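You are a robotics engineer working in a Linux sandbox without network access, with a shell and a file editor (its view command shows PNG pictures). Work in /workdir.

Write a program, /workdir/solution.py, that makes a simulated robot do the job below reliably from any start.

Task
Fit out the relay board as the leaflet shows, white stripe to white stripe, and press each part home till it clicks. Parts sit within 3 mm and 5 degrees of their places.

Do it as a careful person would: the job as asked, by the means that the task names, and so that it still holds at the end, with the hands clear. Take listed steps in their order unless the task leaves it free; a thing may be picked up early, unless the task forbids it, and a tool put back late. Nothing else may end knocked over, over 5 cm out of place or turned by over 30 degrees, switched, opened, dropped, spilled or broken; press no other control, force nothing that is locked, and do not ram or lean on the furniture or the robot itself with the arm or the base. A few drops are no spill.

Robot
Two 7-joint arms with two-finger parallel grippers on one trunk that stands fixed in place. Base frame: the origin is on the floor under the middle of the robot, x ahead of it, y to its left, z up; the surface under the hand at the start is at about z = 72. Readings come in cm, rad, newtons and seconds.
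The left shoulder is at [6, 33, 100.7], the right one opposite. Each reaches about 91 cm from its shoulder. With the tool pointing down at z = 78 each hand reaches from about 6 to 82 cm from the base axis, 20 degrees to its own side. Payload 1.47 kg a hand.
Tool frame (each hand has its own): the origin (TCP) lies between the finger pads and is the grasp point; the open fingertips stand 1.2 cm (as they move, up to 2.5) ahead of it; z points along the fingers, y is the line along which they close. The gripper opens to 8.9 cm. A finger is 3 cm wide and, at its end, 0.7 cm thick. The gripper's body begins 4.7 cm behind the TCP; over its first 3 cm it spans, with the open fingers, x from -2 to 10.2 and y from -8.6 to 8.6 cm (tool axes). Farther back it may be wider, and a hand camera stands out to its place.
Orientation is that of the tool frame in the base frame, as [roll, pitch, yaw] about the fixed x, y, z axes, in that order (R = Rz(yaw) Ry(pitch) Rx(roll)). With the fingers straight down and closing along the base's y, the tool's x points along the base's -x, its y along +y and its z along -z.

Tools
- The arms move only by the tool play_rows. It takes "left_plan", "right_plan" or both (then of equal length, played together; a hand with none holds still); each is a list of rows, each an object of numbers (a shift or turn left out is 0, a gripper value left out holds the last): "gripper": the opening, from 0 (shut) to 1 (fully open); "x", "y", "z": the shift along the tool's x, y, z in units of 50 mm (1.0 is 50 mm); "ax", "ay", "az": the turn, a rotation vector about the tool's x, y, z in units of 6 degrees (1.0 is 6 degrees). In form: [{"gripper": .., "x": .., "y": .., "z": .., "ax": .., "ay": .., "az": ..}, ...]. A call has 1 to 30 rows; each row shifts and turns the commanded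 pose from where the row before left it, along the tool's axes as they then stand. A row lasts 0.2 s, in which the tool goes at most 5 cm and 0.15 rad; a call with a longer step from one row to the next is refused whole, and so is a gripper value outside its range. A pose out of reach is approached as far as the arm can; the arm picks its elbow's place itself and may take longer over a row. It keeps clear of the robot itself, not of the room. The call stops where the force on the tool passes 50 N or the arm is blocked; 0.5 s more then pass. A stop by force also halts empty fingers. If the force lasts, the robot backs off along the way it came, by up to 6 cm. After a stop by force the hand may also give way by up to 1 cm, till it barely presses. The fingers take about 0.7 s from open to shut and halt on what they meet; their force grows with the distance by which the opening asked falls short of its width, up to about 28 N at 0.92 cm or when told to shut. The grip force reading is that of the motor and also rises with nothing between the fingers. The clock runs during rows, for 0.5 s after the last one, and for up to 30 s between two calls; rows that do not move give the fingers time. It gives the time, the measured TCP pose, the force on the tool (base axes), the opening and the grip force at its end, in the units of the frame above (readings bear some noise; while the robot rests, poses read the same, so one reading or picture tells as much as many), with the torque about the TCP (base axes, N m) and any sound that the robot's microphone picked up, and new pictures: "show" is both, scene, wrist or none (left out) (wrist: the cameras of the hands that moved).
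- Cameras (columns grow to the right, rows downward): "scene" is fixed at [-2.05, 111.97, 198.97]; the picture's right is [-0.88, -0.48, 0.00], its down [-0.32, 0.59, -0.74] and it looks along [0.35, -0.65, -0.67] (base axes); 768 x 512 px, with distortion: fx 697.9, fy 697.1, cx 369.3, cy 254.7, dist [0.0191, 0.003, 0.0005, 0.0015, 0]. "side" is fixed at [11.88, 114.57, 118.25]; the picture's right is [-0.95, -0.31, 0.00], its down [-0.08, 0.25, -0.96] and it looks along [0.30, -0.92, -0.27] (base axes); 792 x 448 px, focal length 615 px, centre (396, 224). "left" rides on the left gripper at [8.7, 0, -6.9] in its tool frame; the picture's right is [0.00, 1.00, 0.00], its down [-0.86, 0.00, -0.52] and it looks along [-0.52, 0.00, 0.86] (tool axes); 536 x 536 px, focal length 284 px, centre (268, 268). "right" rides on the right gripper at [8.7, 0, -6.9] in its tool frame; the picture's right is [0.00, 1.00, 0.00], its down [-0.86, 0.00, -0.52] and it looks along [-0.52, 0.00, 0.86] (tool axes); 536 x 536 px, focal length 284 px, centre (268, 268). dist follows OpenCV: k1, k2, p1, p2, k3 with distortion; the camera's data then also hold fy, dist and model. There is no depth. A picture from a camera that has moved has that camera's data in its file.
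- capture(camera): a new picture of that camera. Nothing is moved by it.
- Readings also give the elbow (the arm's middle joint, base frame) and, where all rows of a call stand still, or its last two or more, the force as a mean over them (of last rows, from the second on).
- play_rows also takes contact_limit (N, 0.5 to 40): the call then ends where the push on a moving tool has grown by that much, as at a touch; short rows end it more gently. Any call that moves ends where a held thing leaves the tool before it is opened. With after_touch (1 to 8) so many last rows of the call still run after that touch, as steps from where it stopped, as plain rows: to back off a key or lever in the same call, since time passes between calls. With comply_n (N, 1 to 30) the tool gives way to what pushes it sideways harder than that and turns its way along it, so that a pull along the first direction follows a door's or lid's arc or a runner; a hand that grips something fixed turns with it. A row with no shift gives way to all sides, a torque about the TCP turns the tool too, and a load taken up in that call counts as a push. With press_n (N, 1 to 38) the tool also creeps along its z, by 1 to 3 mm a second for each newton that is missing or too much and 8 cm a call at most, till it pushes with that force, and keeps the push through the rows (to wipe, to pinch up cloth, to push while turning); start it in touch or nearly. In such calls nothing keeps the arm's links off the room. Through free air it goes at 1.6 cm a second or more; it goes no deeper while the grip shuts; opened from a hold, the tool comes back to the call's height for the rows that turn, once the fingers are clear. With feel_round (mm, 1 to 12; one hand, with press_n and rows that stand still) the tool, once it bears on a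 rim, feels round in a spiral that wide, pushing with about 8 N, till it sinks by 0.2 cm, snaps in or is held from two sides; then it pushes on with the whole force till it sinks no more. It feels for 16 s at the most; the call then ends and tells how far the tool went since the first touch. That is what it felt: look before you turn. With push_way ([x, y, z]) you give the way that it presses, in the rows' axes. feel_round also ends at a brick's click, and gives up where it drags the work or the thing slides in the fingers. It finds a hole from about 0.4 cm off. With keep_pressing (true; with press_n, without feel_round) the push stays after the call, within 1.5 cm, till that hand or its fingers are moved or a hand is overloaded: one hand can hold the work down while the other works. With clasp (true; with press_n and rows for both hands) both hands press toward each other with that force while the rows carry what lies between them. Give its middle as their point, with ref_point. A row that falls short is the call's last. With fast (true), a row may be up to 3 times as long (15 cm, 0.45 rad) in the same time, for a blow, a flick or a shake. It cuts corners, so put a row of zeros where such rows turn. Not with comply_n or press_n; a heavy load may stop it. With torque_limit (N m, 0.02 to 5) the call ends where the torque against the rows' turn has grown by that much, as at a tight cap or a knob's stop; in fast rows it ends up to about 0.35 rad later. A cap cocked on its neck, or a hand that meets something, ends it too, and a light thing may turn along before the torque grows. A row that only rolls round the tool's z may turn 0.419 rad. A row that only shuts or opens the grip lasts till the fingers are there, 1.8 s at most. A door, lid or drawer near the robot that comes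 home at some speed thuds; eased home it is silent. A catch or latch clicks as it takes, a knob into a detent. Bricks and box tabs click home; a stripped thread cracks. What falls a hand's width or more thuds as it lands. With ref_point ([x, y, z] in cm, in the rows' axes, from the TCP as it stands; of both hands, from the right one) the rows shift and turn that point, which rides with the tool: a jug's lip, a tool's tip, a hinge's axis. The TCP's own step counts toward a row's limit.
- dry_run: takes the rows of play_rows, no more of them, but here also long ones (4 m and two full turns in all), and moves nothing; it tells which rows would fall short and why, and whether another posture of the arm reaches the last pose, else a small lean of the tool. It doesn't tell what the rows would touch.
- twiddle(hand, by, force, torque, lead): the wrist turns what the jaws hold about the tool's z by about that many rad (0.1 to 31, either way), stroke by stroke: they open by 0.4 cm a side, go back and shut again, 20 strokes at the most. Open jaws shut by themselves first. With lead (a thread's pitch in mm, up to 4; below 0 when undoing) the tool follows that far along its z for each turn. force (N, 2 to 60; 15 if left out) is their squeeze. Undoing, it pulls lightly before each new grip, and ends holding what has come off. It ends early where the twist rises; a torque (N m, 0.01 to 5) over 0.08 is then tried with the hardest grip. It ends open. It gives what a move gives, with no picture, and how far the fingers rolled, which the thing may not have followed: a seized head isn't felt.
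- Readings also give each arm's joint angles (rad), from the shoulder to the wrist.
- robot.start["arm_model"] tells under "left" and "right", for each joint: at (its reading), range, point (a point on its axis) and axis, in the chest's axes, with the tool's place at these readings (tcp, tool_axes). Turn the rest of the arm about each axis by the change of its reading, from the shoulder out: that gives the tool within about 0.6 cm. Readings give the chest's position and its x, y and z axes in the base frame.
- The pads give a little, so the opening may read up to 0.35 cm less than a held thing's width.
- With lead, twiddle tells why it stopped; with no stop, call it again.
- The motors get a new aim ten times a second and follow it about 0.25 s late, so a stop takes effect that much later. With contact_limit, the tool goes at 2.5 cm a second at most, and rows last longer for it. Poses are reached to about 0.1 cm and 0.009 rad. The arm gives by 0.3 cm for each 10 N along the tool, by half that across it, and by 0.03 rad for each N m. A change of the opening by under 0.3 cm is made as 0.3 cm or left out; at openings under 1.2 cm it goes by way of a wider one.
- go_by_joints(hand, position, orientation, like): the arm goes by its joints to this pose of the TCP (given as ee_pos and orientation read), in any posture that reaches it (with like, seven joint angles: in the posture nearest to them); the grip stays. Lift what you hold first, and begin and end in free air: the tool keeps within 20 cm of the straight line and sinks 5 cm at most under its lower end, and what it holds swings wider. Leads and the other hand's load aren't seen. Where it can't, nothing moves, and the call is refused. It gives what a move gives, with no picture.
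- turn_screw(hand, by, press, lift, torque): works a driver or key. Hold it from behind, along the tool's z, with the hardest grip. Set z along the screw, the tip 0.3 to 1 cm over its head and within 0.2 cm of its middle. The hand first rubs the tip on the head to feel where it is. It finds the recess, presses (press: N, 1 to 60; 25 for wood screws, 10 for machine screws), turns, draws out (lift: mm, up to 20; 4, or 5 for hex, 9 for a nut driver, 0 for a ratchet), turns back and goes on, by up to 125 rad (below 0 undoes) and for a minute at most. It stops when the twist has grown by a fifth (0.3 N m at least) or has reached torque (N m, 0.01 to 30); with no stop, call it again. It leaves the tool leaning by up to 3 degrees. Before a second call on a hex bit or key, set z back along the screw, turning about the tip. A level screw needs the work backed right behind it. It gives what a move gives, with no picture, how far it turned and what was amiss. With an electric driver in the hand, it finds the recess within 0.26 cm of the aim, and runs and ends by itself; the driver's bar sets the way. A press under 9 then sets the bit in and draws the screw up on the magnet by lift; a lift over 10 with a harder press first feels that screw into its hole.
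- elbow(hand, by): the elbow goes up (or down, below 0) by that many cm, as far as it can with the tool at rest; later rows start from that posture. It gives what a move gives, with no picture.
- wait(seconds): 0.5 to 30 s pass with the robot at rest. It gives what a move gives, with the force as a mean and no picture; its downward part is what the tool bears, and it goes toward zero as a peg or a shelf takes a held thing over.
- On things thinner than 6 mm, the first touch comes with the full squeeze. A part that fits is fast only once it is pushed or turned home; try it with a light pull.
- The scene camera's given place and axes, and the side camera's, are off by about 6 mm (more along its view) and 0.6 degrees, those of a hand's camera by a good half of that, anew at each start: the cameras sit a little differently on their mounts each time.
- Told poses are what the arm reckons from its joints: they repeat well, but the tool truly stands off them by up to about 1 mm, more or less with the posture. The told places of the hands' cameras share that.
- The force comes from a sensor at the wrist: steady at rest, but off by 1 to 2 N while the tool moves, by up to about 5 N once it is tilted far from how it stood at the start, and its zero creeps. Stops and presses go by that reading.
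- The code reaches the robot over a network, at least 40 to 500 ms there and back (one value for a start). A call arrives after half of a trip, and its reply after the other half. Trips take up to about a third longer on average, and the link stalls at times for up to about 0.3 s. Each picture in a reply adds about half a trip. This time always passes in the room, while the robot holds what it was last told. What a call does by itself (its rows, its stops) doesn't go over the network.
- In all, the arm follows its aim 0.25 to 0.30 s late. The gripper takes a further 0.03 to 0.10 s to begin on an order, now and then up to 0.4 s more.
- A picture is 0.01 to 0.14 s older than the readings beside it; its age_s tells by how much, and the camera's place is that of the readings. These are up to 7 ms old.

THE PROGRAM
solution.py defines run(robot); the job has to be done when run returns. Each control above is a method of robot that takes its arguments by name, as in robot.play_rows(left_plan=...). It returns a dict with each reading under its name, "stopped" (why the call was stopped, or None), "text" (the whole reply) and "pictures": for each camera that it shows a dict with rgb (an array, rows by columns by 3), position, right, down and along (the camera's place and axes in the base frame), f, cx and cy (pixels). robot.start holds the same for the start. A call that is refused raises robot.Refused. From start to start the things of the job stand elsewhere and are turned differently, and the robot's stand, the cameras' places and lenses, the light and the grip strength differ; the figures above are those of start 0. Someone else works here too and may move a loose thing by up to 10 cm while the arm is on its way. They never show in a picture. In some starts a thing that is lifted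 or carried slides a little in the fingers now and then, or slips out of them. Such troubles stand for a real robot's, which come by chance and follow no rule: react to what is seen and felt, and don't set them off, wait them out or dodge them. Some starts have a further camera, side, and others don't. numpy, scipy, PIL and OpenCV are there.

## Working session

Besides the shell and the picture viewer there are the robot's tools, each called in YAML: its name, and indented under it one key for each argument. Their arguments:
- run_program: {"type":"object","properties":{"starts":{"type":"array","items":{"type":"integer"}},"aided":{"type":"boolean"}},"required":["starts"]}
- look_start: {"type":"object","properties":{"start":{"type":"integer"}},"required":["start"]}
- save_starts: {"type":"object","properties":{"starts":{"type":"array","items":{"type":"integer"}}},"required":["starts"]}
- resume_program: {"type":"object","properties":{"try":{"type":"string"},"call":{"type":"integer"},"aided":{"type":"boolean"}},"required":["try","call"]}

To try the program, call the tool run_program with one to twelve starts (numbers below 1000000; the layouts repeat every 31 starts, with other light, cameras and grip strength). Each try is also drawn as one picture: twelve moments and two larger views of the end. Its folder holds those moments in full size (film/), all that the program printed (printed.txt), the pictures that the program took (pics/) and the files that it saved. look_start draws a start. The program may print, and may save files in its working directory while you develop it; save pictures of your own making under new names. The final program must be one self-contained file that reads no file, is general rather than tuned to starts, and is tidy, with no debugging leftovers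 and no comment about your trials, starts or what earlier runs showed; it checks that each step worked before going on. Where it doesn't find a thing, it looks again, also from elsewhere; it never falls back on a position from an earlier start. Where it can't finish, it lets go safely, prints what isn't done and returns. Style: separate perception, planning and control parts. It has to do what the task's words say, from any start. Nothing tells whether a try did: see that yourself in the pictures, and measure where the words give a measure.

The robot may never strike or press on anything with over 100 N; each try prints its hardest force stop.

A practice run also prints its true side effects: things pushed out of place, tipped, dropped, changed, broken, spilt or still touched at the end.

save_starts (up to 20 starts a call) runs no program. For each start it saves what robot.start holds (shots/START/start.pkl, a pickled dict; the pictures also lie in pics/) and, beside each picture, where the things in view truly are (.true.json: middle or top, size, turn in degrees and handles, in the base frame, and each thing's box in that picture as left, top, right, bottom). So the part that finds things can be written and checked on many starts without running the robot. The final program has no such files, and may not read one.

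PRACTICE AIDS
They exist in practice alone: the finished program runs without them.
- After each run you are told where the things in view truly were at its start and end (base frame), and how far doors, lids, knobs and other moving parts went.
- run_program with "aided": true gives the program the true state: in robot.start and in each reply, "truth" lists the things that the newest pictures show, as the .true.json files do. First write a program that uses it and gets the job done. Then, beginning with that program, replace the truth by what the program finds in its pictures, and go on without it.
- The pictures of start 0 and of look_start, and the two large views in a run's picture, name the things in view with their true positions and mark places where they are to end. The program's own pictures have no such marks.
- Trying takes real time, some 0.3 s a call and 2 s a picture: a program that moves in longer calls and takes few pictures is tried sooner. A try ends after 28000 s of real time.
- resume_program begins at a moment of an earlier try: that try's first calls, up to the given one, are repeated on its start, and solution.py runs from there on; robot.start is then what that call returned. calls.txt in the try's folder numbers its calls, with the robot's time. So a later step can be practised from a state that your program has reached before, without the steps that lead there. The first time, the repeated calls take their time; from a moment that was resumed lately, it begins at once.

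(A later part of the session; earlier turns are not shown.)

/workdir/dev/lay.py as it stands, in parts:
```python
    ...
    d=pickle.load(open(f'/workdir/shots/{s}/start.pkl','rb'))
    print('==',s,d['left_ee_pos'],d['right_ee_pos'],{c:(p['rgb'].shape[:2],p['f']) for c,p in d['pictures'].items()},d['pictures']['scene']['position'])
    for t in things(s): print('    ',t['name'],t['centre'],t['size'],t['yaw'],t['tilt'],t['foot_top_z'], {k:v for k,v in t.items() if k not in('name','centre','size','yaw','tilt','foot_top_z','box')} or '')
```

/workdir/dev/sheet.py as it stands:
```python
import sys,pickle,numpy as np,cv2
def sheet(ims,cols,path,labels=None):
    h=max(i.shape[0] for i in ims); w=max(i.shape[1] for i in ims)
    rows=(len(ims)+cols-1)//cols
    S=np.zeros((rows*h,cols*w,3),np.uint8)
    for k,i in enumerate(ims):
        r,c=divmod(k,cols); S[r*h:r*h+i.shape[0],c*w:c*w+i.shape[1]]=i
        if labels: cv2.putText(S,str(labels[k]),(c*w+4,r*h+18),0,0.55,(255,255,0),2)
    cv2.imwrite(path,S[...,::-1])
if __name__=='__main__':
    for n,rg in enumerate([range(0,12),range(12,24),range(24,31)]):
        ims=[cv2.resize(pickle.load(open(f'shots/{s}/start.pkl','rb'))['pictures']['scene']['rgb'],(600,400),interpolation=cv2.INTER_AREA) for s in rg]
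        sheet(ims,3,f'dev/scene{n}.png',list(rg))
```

View /workdir/dev/a.png

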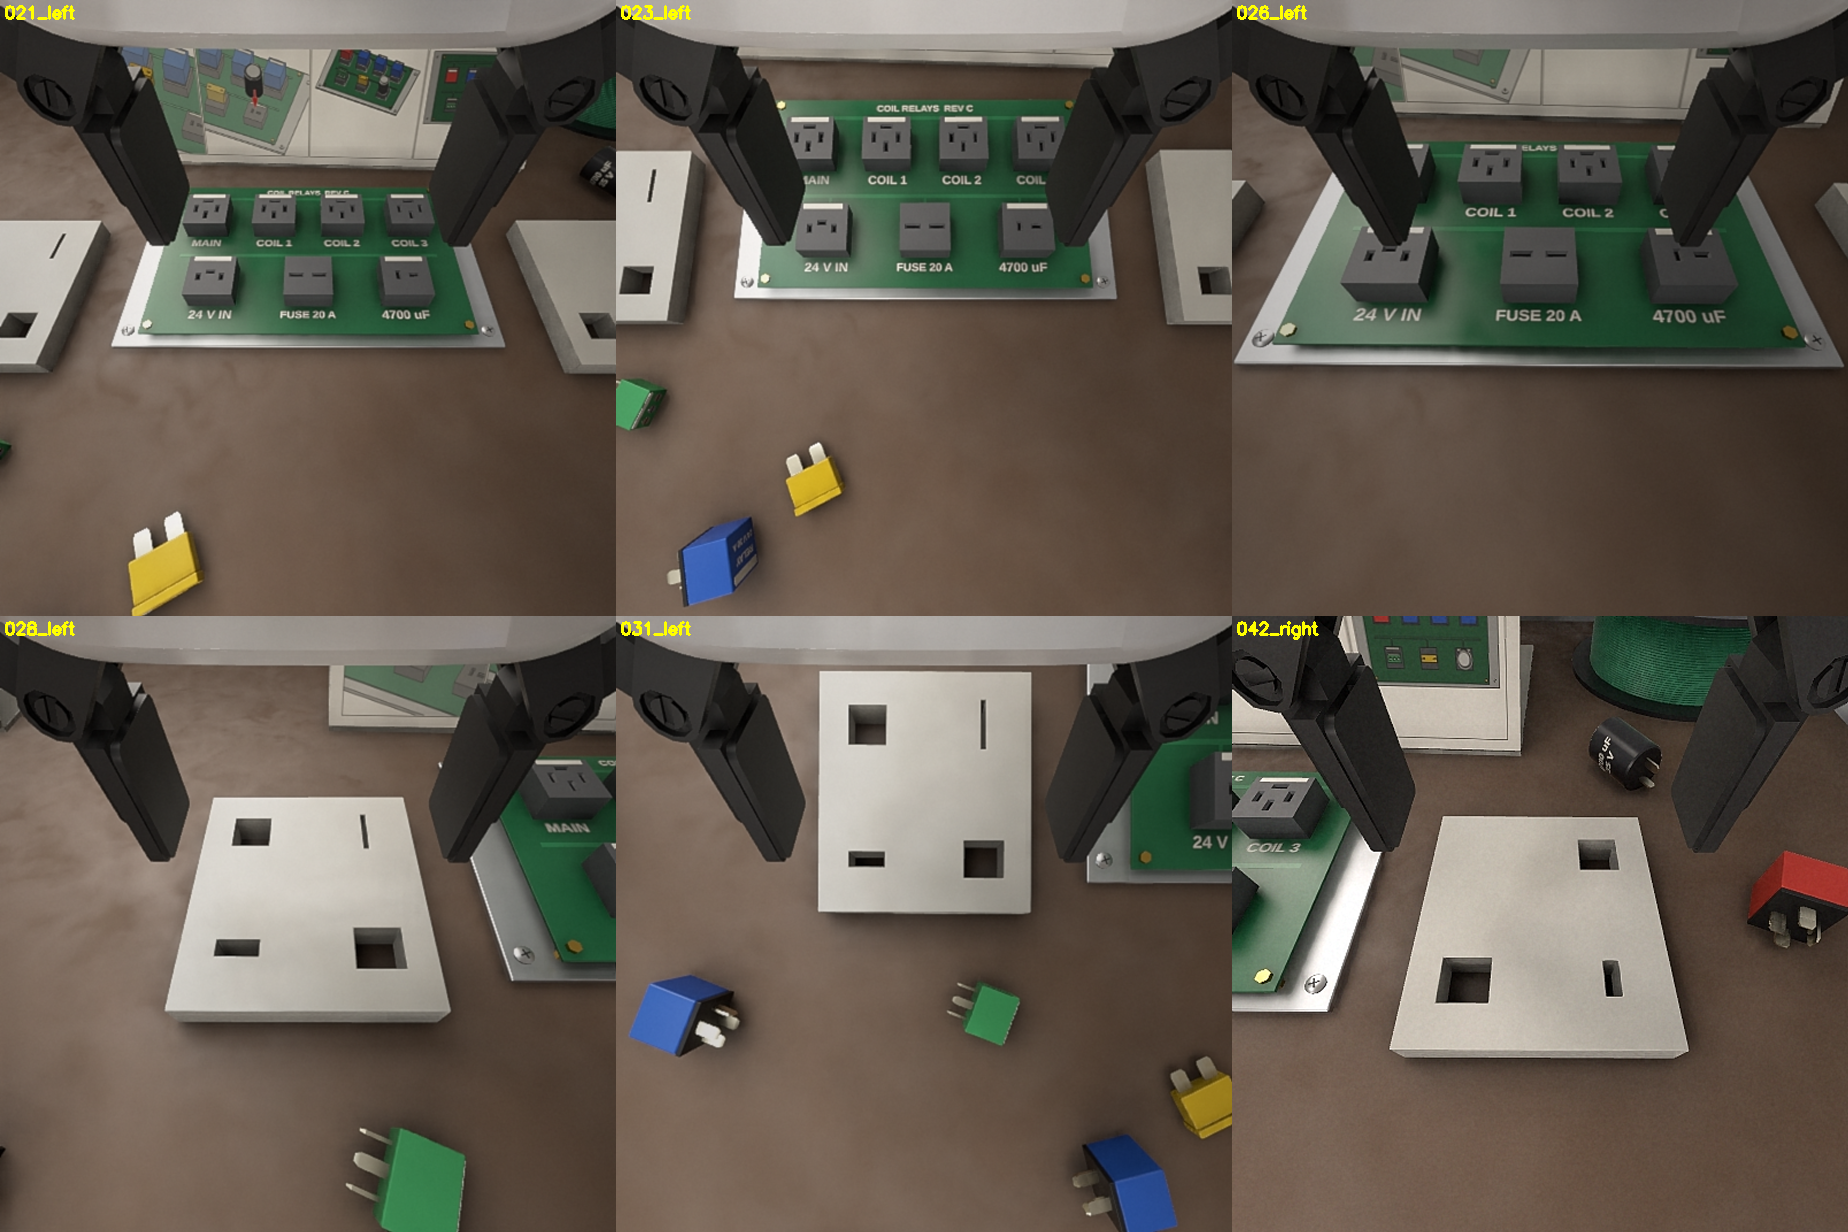

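View /workdir/dev/b.png

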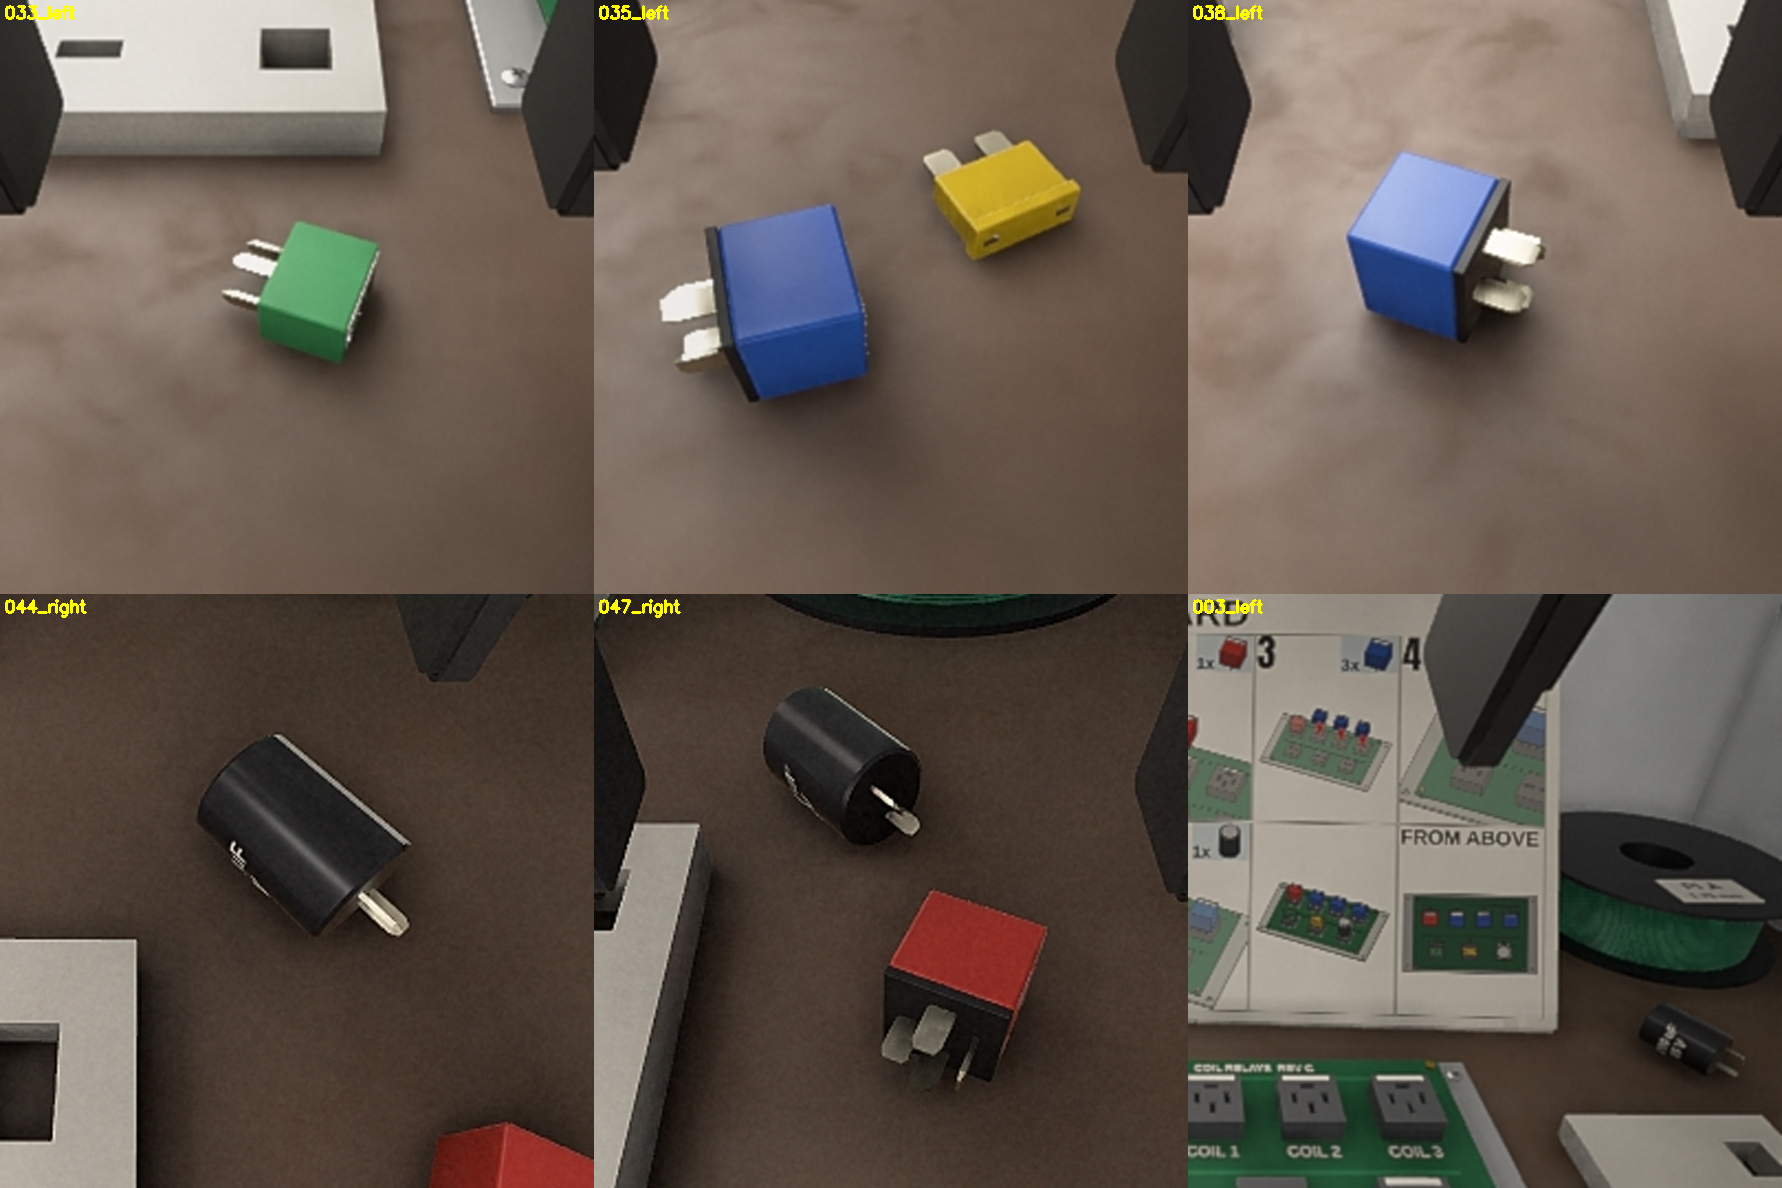

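```bash
cd /workdir; pip list 2>/dev/null | head -30; python - <<'E'
import sys; sys.path.insert(0,'dev')
from sheet import *
for n,(c,rg) in enumerate([('right',range(0,16)),('left',range(15,31))]):
    ims=[cv2.resize(pickle.load(open(f'shots/{s}/start.pkl','rb'))['pictures'][c]['rgb'][::-1,::-1],(450,450),interpolation=cv2.INTER_AREA) for s in rg]
    sheet(ims,4,f'dev/w{n}.png',list(rg))
E
```

```text
(no output)
```

View /workdir/dev/w0.png

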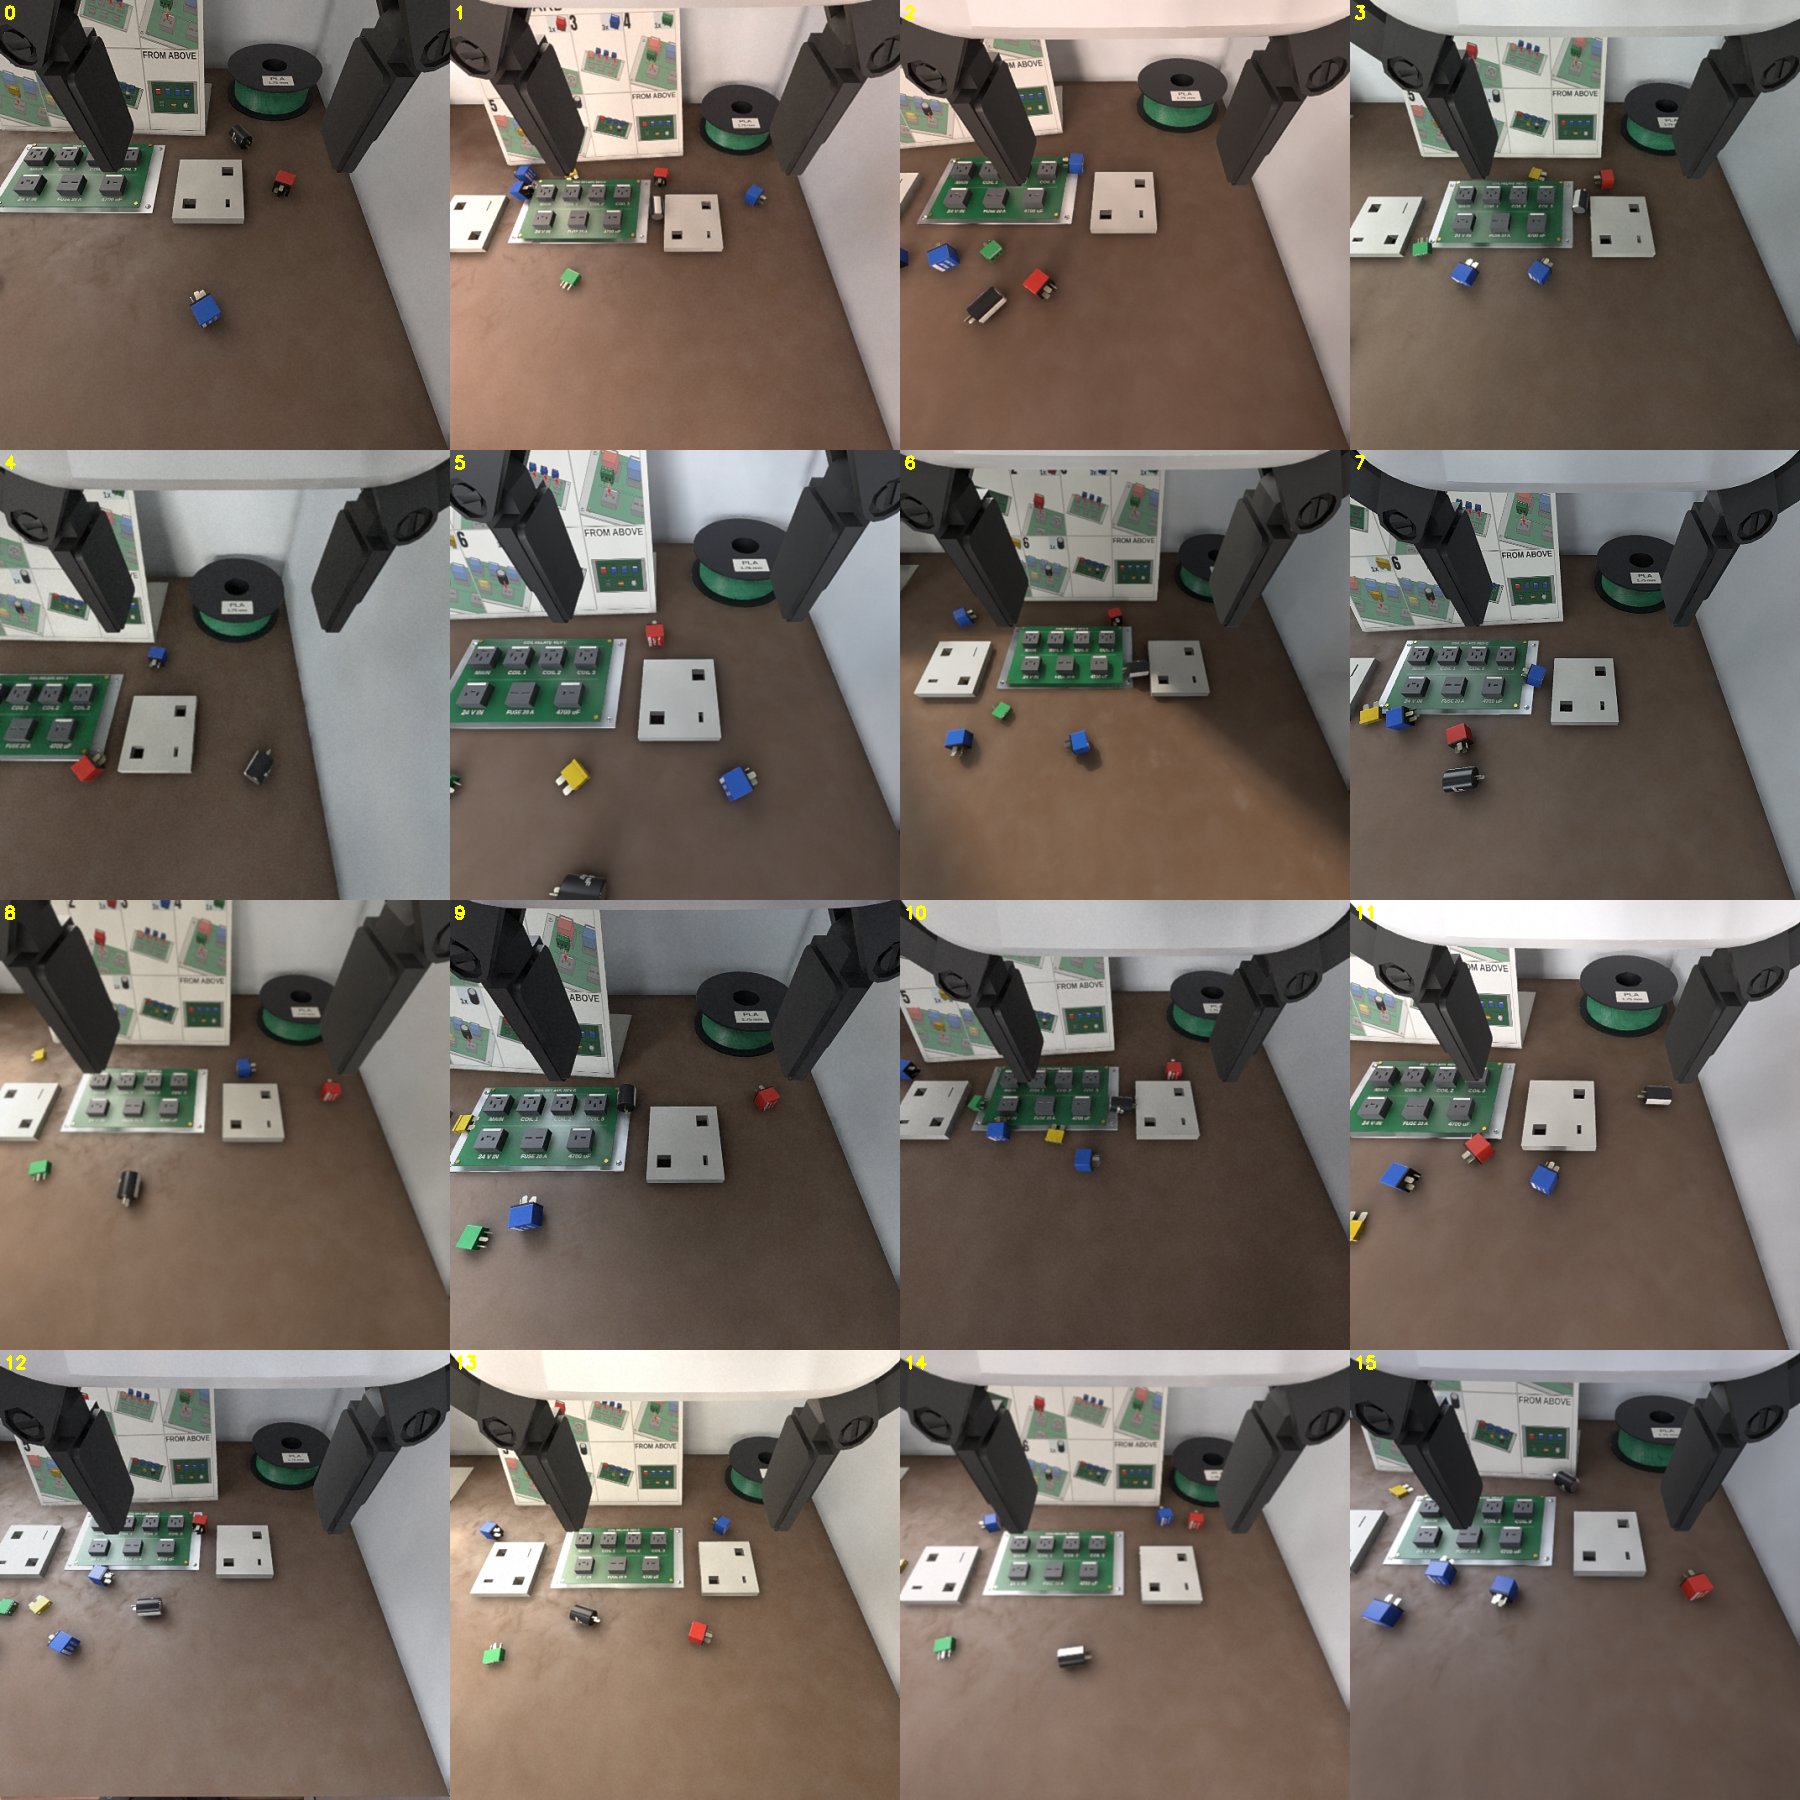

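View /workdir/dev/w1.png

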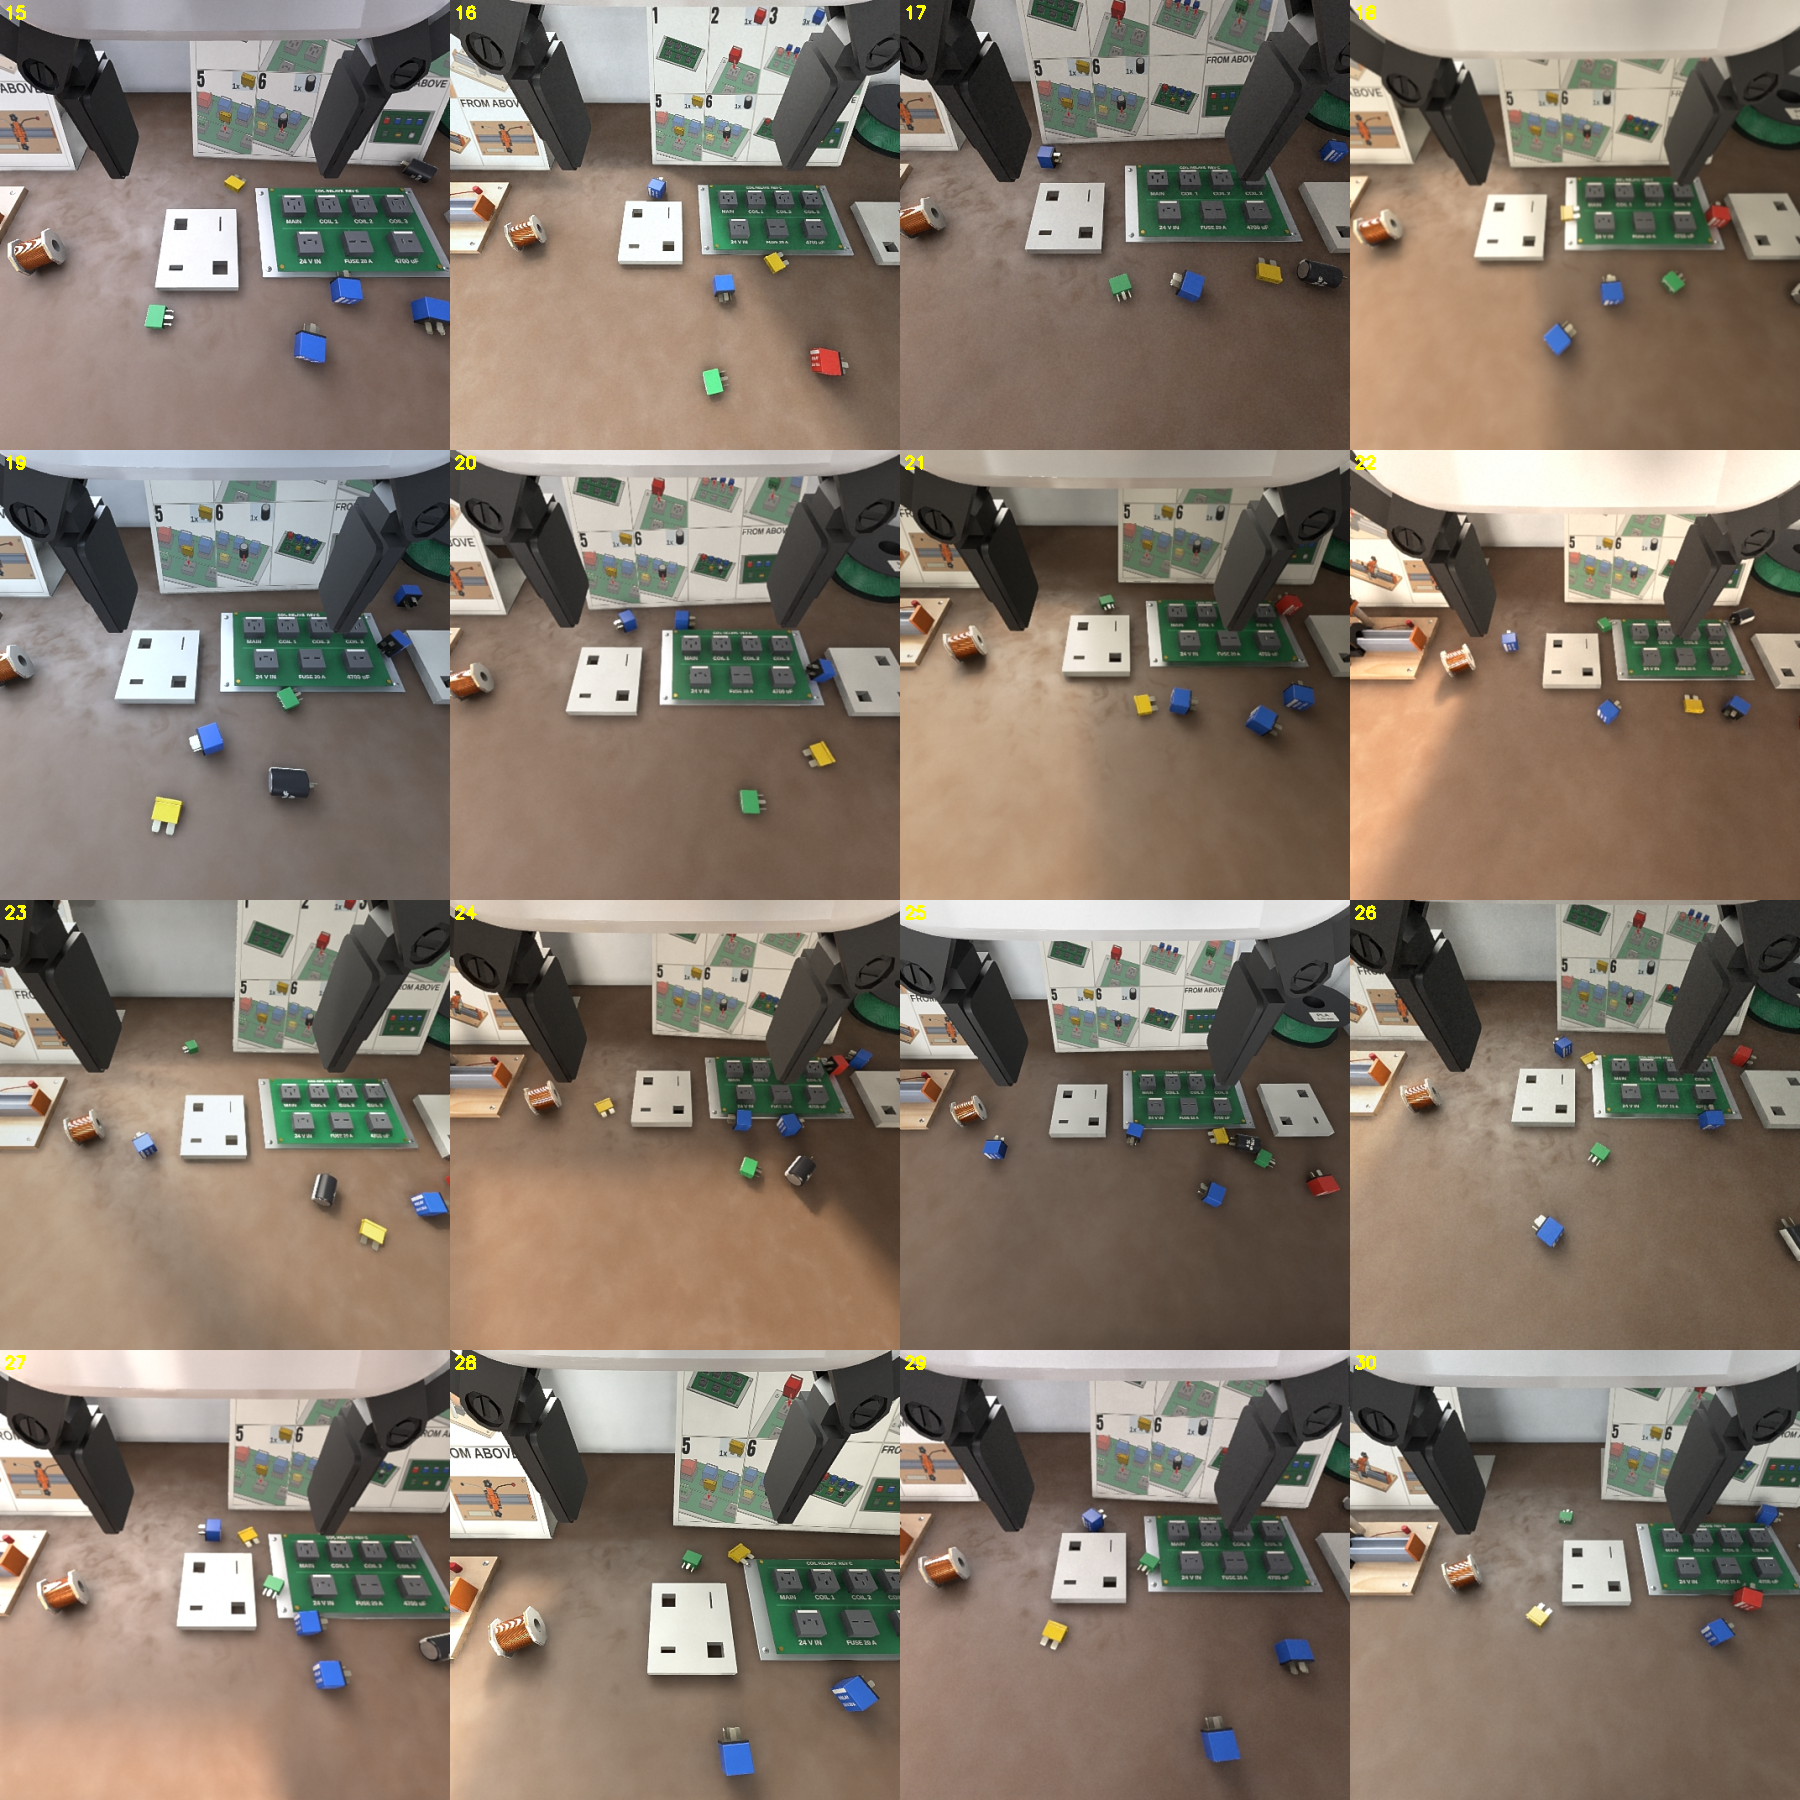

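```bash
cd /workdir; cat > dev/ortho.py <<'E'
import pickle,numpy as np,cv2,sys
sys.path.insert(0,'/workdir/dev')
from sheet import sheet
def proj(p,P):
    d=P-p['position']; z=d@p['along']; z=np.where(z>1,z,np.nan)
    return np.stack([p['cx']+p['f']*(d@p['right'])/z,p['cy']+p['f']*(d@p['down'])/z],-1)
def ortho(p,x0,x1,y0,y1,z,res):
    X,Y=np.meshgrid(np.arange(x1,x0,-res),np.arange(y1,y0,-res),indexing='ij')
    uv=np.nan_to_num(proj(p,np.stack([X,Y,np.full_like(X,z)],-1)),nan=-10).astype(np.float32)-0.5
    return cv2.remap(p['rgb'],uv[...,0],uv[...,1],cv2.INTER_CUBIC)
def grid(im,x0,x1,y0,y1,res,st=10):
    im=im.copy()
    for x in np.arange(np.ceil(x0/st)*st,x1,st):
        r=int(round((x1-x)/res)); cv2.line(im,(0,r),(im.shape[1],r),(0,255,255),1); cv2.putText(im,'%g'%x,(2,r-2),0,0.4,(0,255,255),1)
    for y in np.arange(np.ceil(y0/st)*st,y1,st):
        c=int(round((y1-y)/res)); cv2.line(im,(c,0),(c,im.shape[0]),(0,255,255),1); cv2.putText(im,'%g'%y,(c+2,im.shape[0]-4),0,0.4,(0,255,255),1)
    return im
if __name__=='__main__':
    ims=[];lab=[]
    for s,c in [(0,'right'),(0,'left'),(1,'right'),(1,'scene'),(7,'right'),(4,'scene')]:
        p=pickle.load(open(f'shots/{s}/start.pkl','rb'))['pictures'][c]
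        a=(15,105,-70,70)
        ims.append(grid(ortho(p,*a,72,0.16),*a,0.16)); lab.append(f'{s}{c}')
    sheet(ims,2,'dev/a.png',lab)
E
python dev/ortho.py; python - <<'E'
import pickle,numpy as np
from scipy.spatial.transform import Rotation as Rot
import scipy,cv2; print(np.__version__,scipy.__version__,cv2.__version__)
for s in (0,1,7):
  d=pickle.load(open(f'/workdir/shots/{s}/start.pkl','rb'))
  for h in('left','right'):
    m=d['arm_model'][h]; P=np.array(m['point']);A=np.array(m['axis']);A/=np.linalg.norm(A,axis=1)[:,None];t=np.array(m['tcp']);T=np.array(m['tool_axes']).T
    for j in range(6,-1,-1):
        R=Rot.from_rotvec(-A[j]*m['at'][j]).as_matrix()
        t=P[j]+R@(t-P[j]);T=R@T
        for k in range(j+1,7): P[k]=P[j]+R@(P[k]-P[j]);A[k]=R@A[k]
    print(s,h,np.round(P,2).tolist(),np.round(A,3).tolist(),t.round(2),T.round(3).tolist())
E
```

```text
2.3.5 1.16.1 4.12.0
0 left [[6.0, 33.0, 0.0], [6.0, 33.0, 0.0], [6.0, 33.0, 29.3], [11.25, 33.0, 29.3], [3.51, 33.0, 63.56], [3.51, 33.0, 63.56], [-4.08, 33.0, 73.26]] [[0.0, 0.0, -1.0], [-0.0, 1.0, 0.0], [-0.0, -0.0, -1.0], [-0.0, 1.0, 0.0], [-0.0, 0.0, -1.0], [0.0, 1.0, 0.0], [0.0, 0.0, -1.0]] [-4.08 32.99 88.24] [[-1.0, -0.0, -0.0], [0.0, -1.0, -0.0], [-0.0, -0.0, 1.0]]
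0 right [[6.0, -33.0, 0.0], [6.0, -33.0, 0.0], [6.0, -33.0, 29.3], [11.25, -33.0, 29.3], [3.5, -32.99, 63.55], [3.5, -32.99, 63.55], [-4.1, -33.0, 73.25]] [[0.0, 0.0, 1.0], [0.0, 1.0, 0.0], [0.0, -0.0, 1.0], [0.0, 1.0, -0.0], [0.0, 0.0, 1.0], [-0.0, 1.0, -0.0], [0.0, 0.0, 1.0]] [ -4.1  -32.99  88.23] [[-1.0, -0.0, 0.0], [0.0, -1.0, 0.0], [0.0, 0.0, 1.0]]
1 left [[6.0, 33.0, 0.0], [6.0, 33.0, 0.0], [6.0, 33.0, 29.3], [11.25, 33.0, 29.31], [3.5, 33.0, 63.56], [3.5, 33.0, 63.56], [-4.09, 33.0, 73.26]] [[0.0, 0.0, -1.0], [-0.0, 1.0, 0.0], [0.0, -0.0, -1.0], [0.0, 1.0, 0.0], [0.0, 0.0, -1.0], [0.0, 1.0, 0.0], [0.0, 0.0, -1.0]] [-4.08 33.   88.24] [[-1.0, -0.0, -0.0], [0.0, -1.0, -0.0], [-0.0, -0.0, 1.0]]
1 right [[6.0, -33.0, 0.0], [6.0, -33.0, 0.0], [6.0, -33.0, 29.3], [11.25, -33.0, 29.3], [3.5, -33.0, 63.55], [3.5, -33.0, 63.55], [-4.1, -33.01, 73.25]] [[0.0, 0.0, 1.0], [-0.0, 1.0, 0.0], [-0.0, 0.0, 1.0], [-0.0, 1.0, 0.0], [0.0, -0.0, 1.0], [0.0, 1.0, 0.0], [0.0, -0.0, 1.0]] [ -4.1  -33.01  88.23] [[-1.0, 0.0, 0.0], [-0.0, -1.0, -0.0], [0.0, -0.0, 1.0]]
7 left [[6.0, 33.0, 0.0], [6.0, 33.0, 0.0], [6.0, 33.0, 29.3], [11.25, 33.01, 29.3], [3.5, 33.0, 63.55], [3.5, 33.0, 63.55], [-4.1, 33.01, 73.25]] [[0.0, 0.0, -1.0], [-0.0, 1.0, 0.0], [-0.0, -0.0, -1.0], [0.0, 1.0, -0.0], [0.0, -0.0, -1.0], [0.0, 1.0, -0.0], [-0.0, -0.0, -1.0]] [-4.1  33.02 88.23] [[-1.0, -0.0, 0.0], [0.0, -1.0, 0.0], [0.0, 0.0, 1.0]]
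7 right [[6.0, -33.0, 0.0], [6.0, -33.0, 0.0], [6.0, -33.0, 29.3], [11.25, -33.0, 29.3], [3.5, -33.01, 63.56], [3.5, -33.01, 63.56], [-4.1, -33.0, 73.25]] [[0.0, 0.0, 1.0], [-0.0, 1.0, 0.0], [0.0, 0.0, 1.0], [-0.0, 1.0, -0.0], [0.0, 0.0, 1.0], [-0.0, 1.0, -0.0], [0.0, -0.0, 1.0]] [ -4.1  -33.    88.23] [[-1.0, 0.0, 0.0], [-0.0, -1.0, -0.0], [0.0, -0.0, 1.0]]
```

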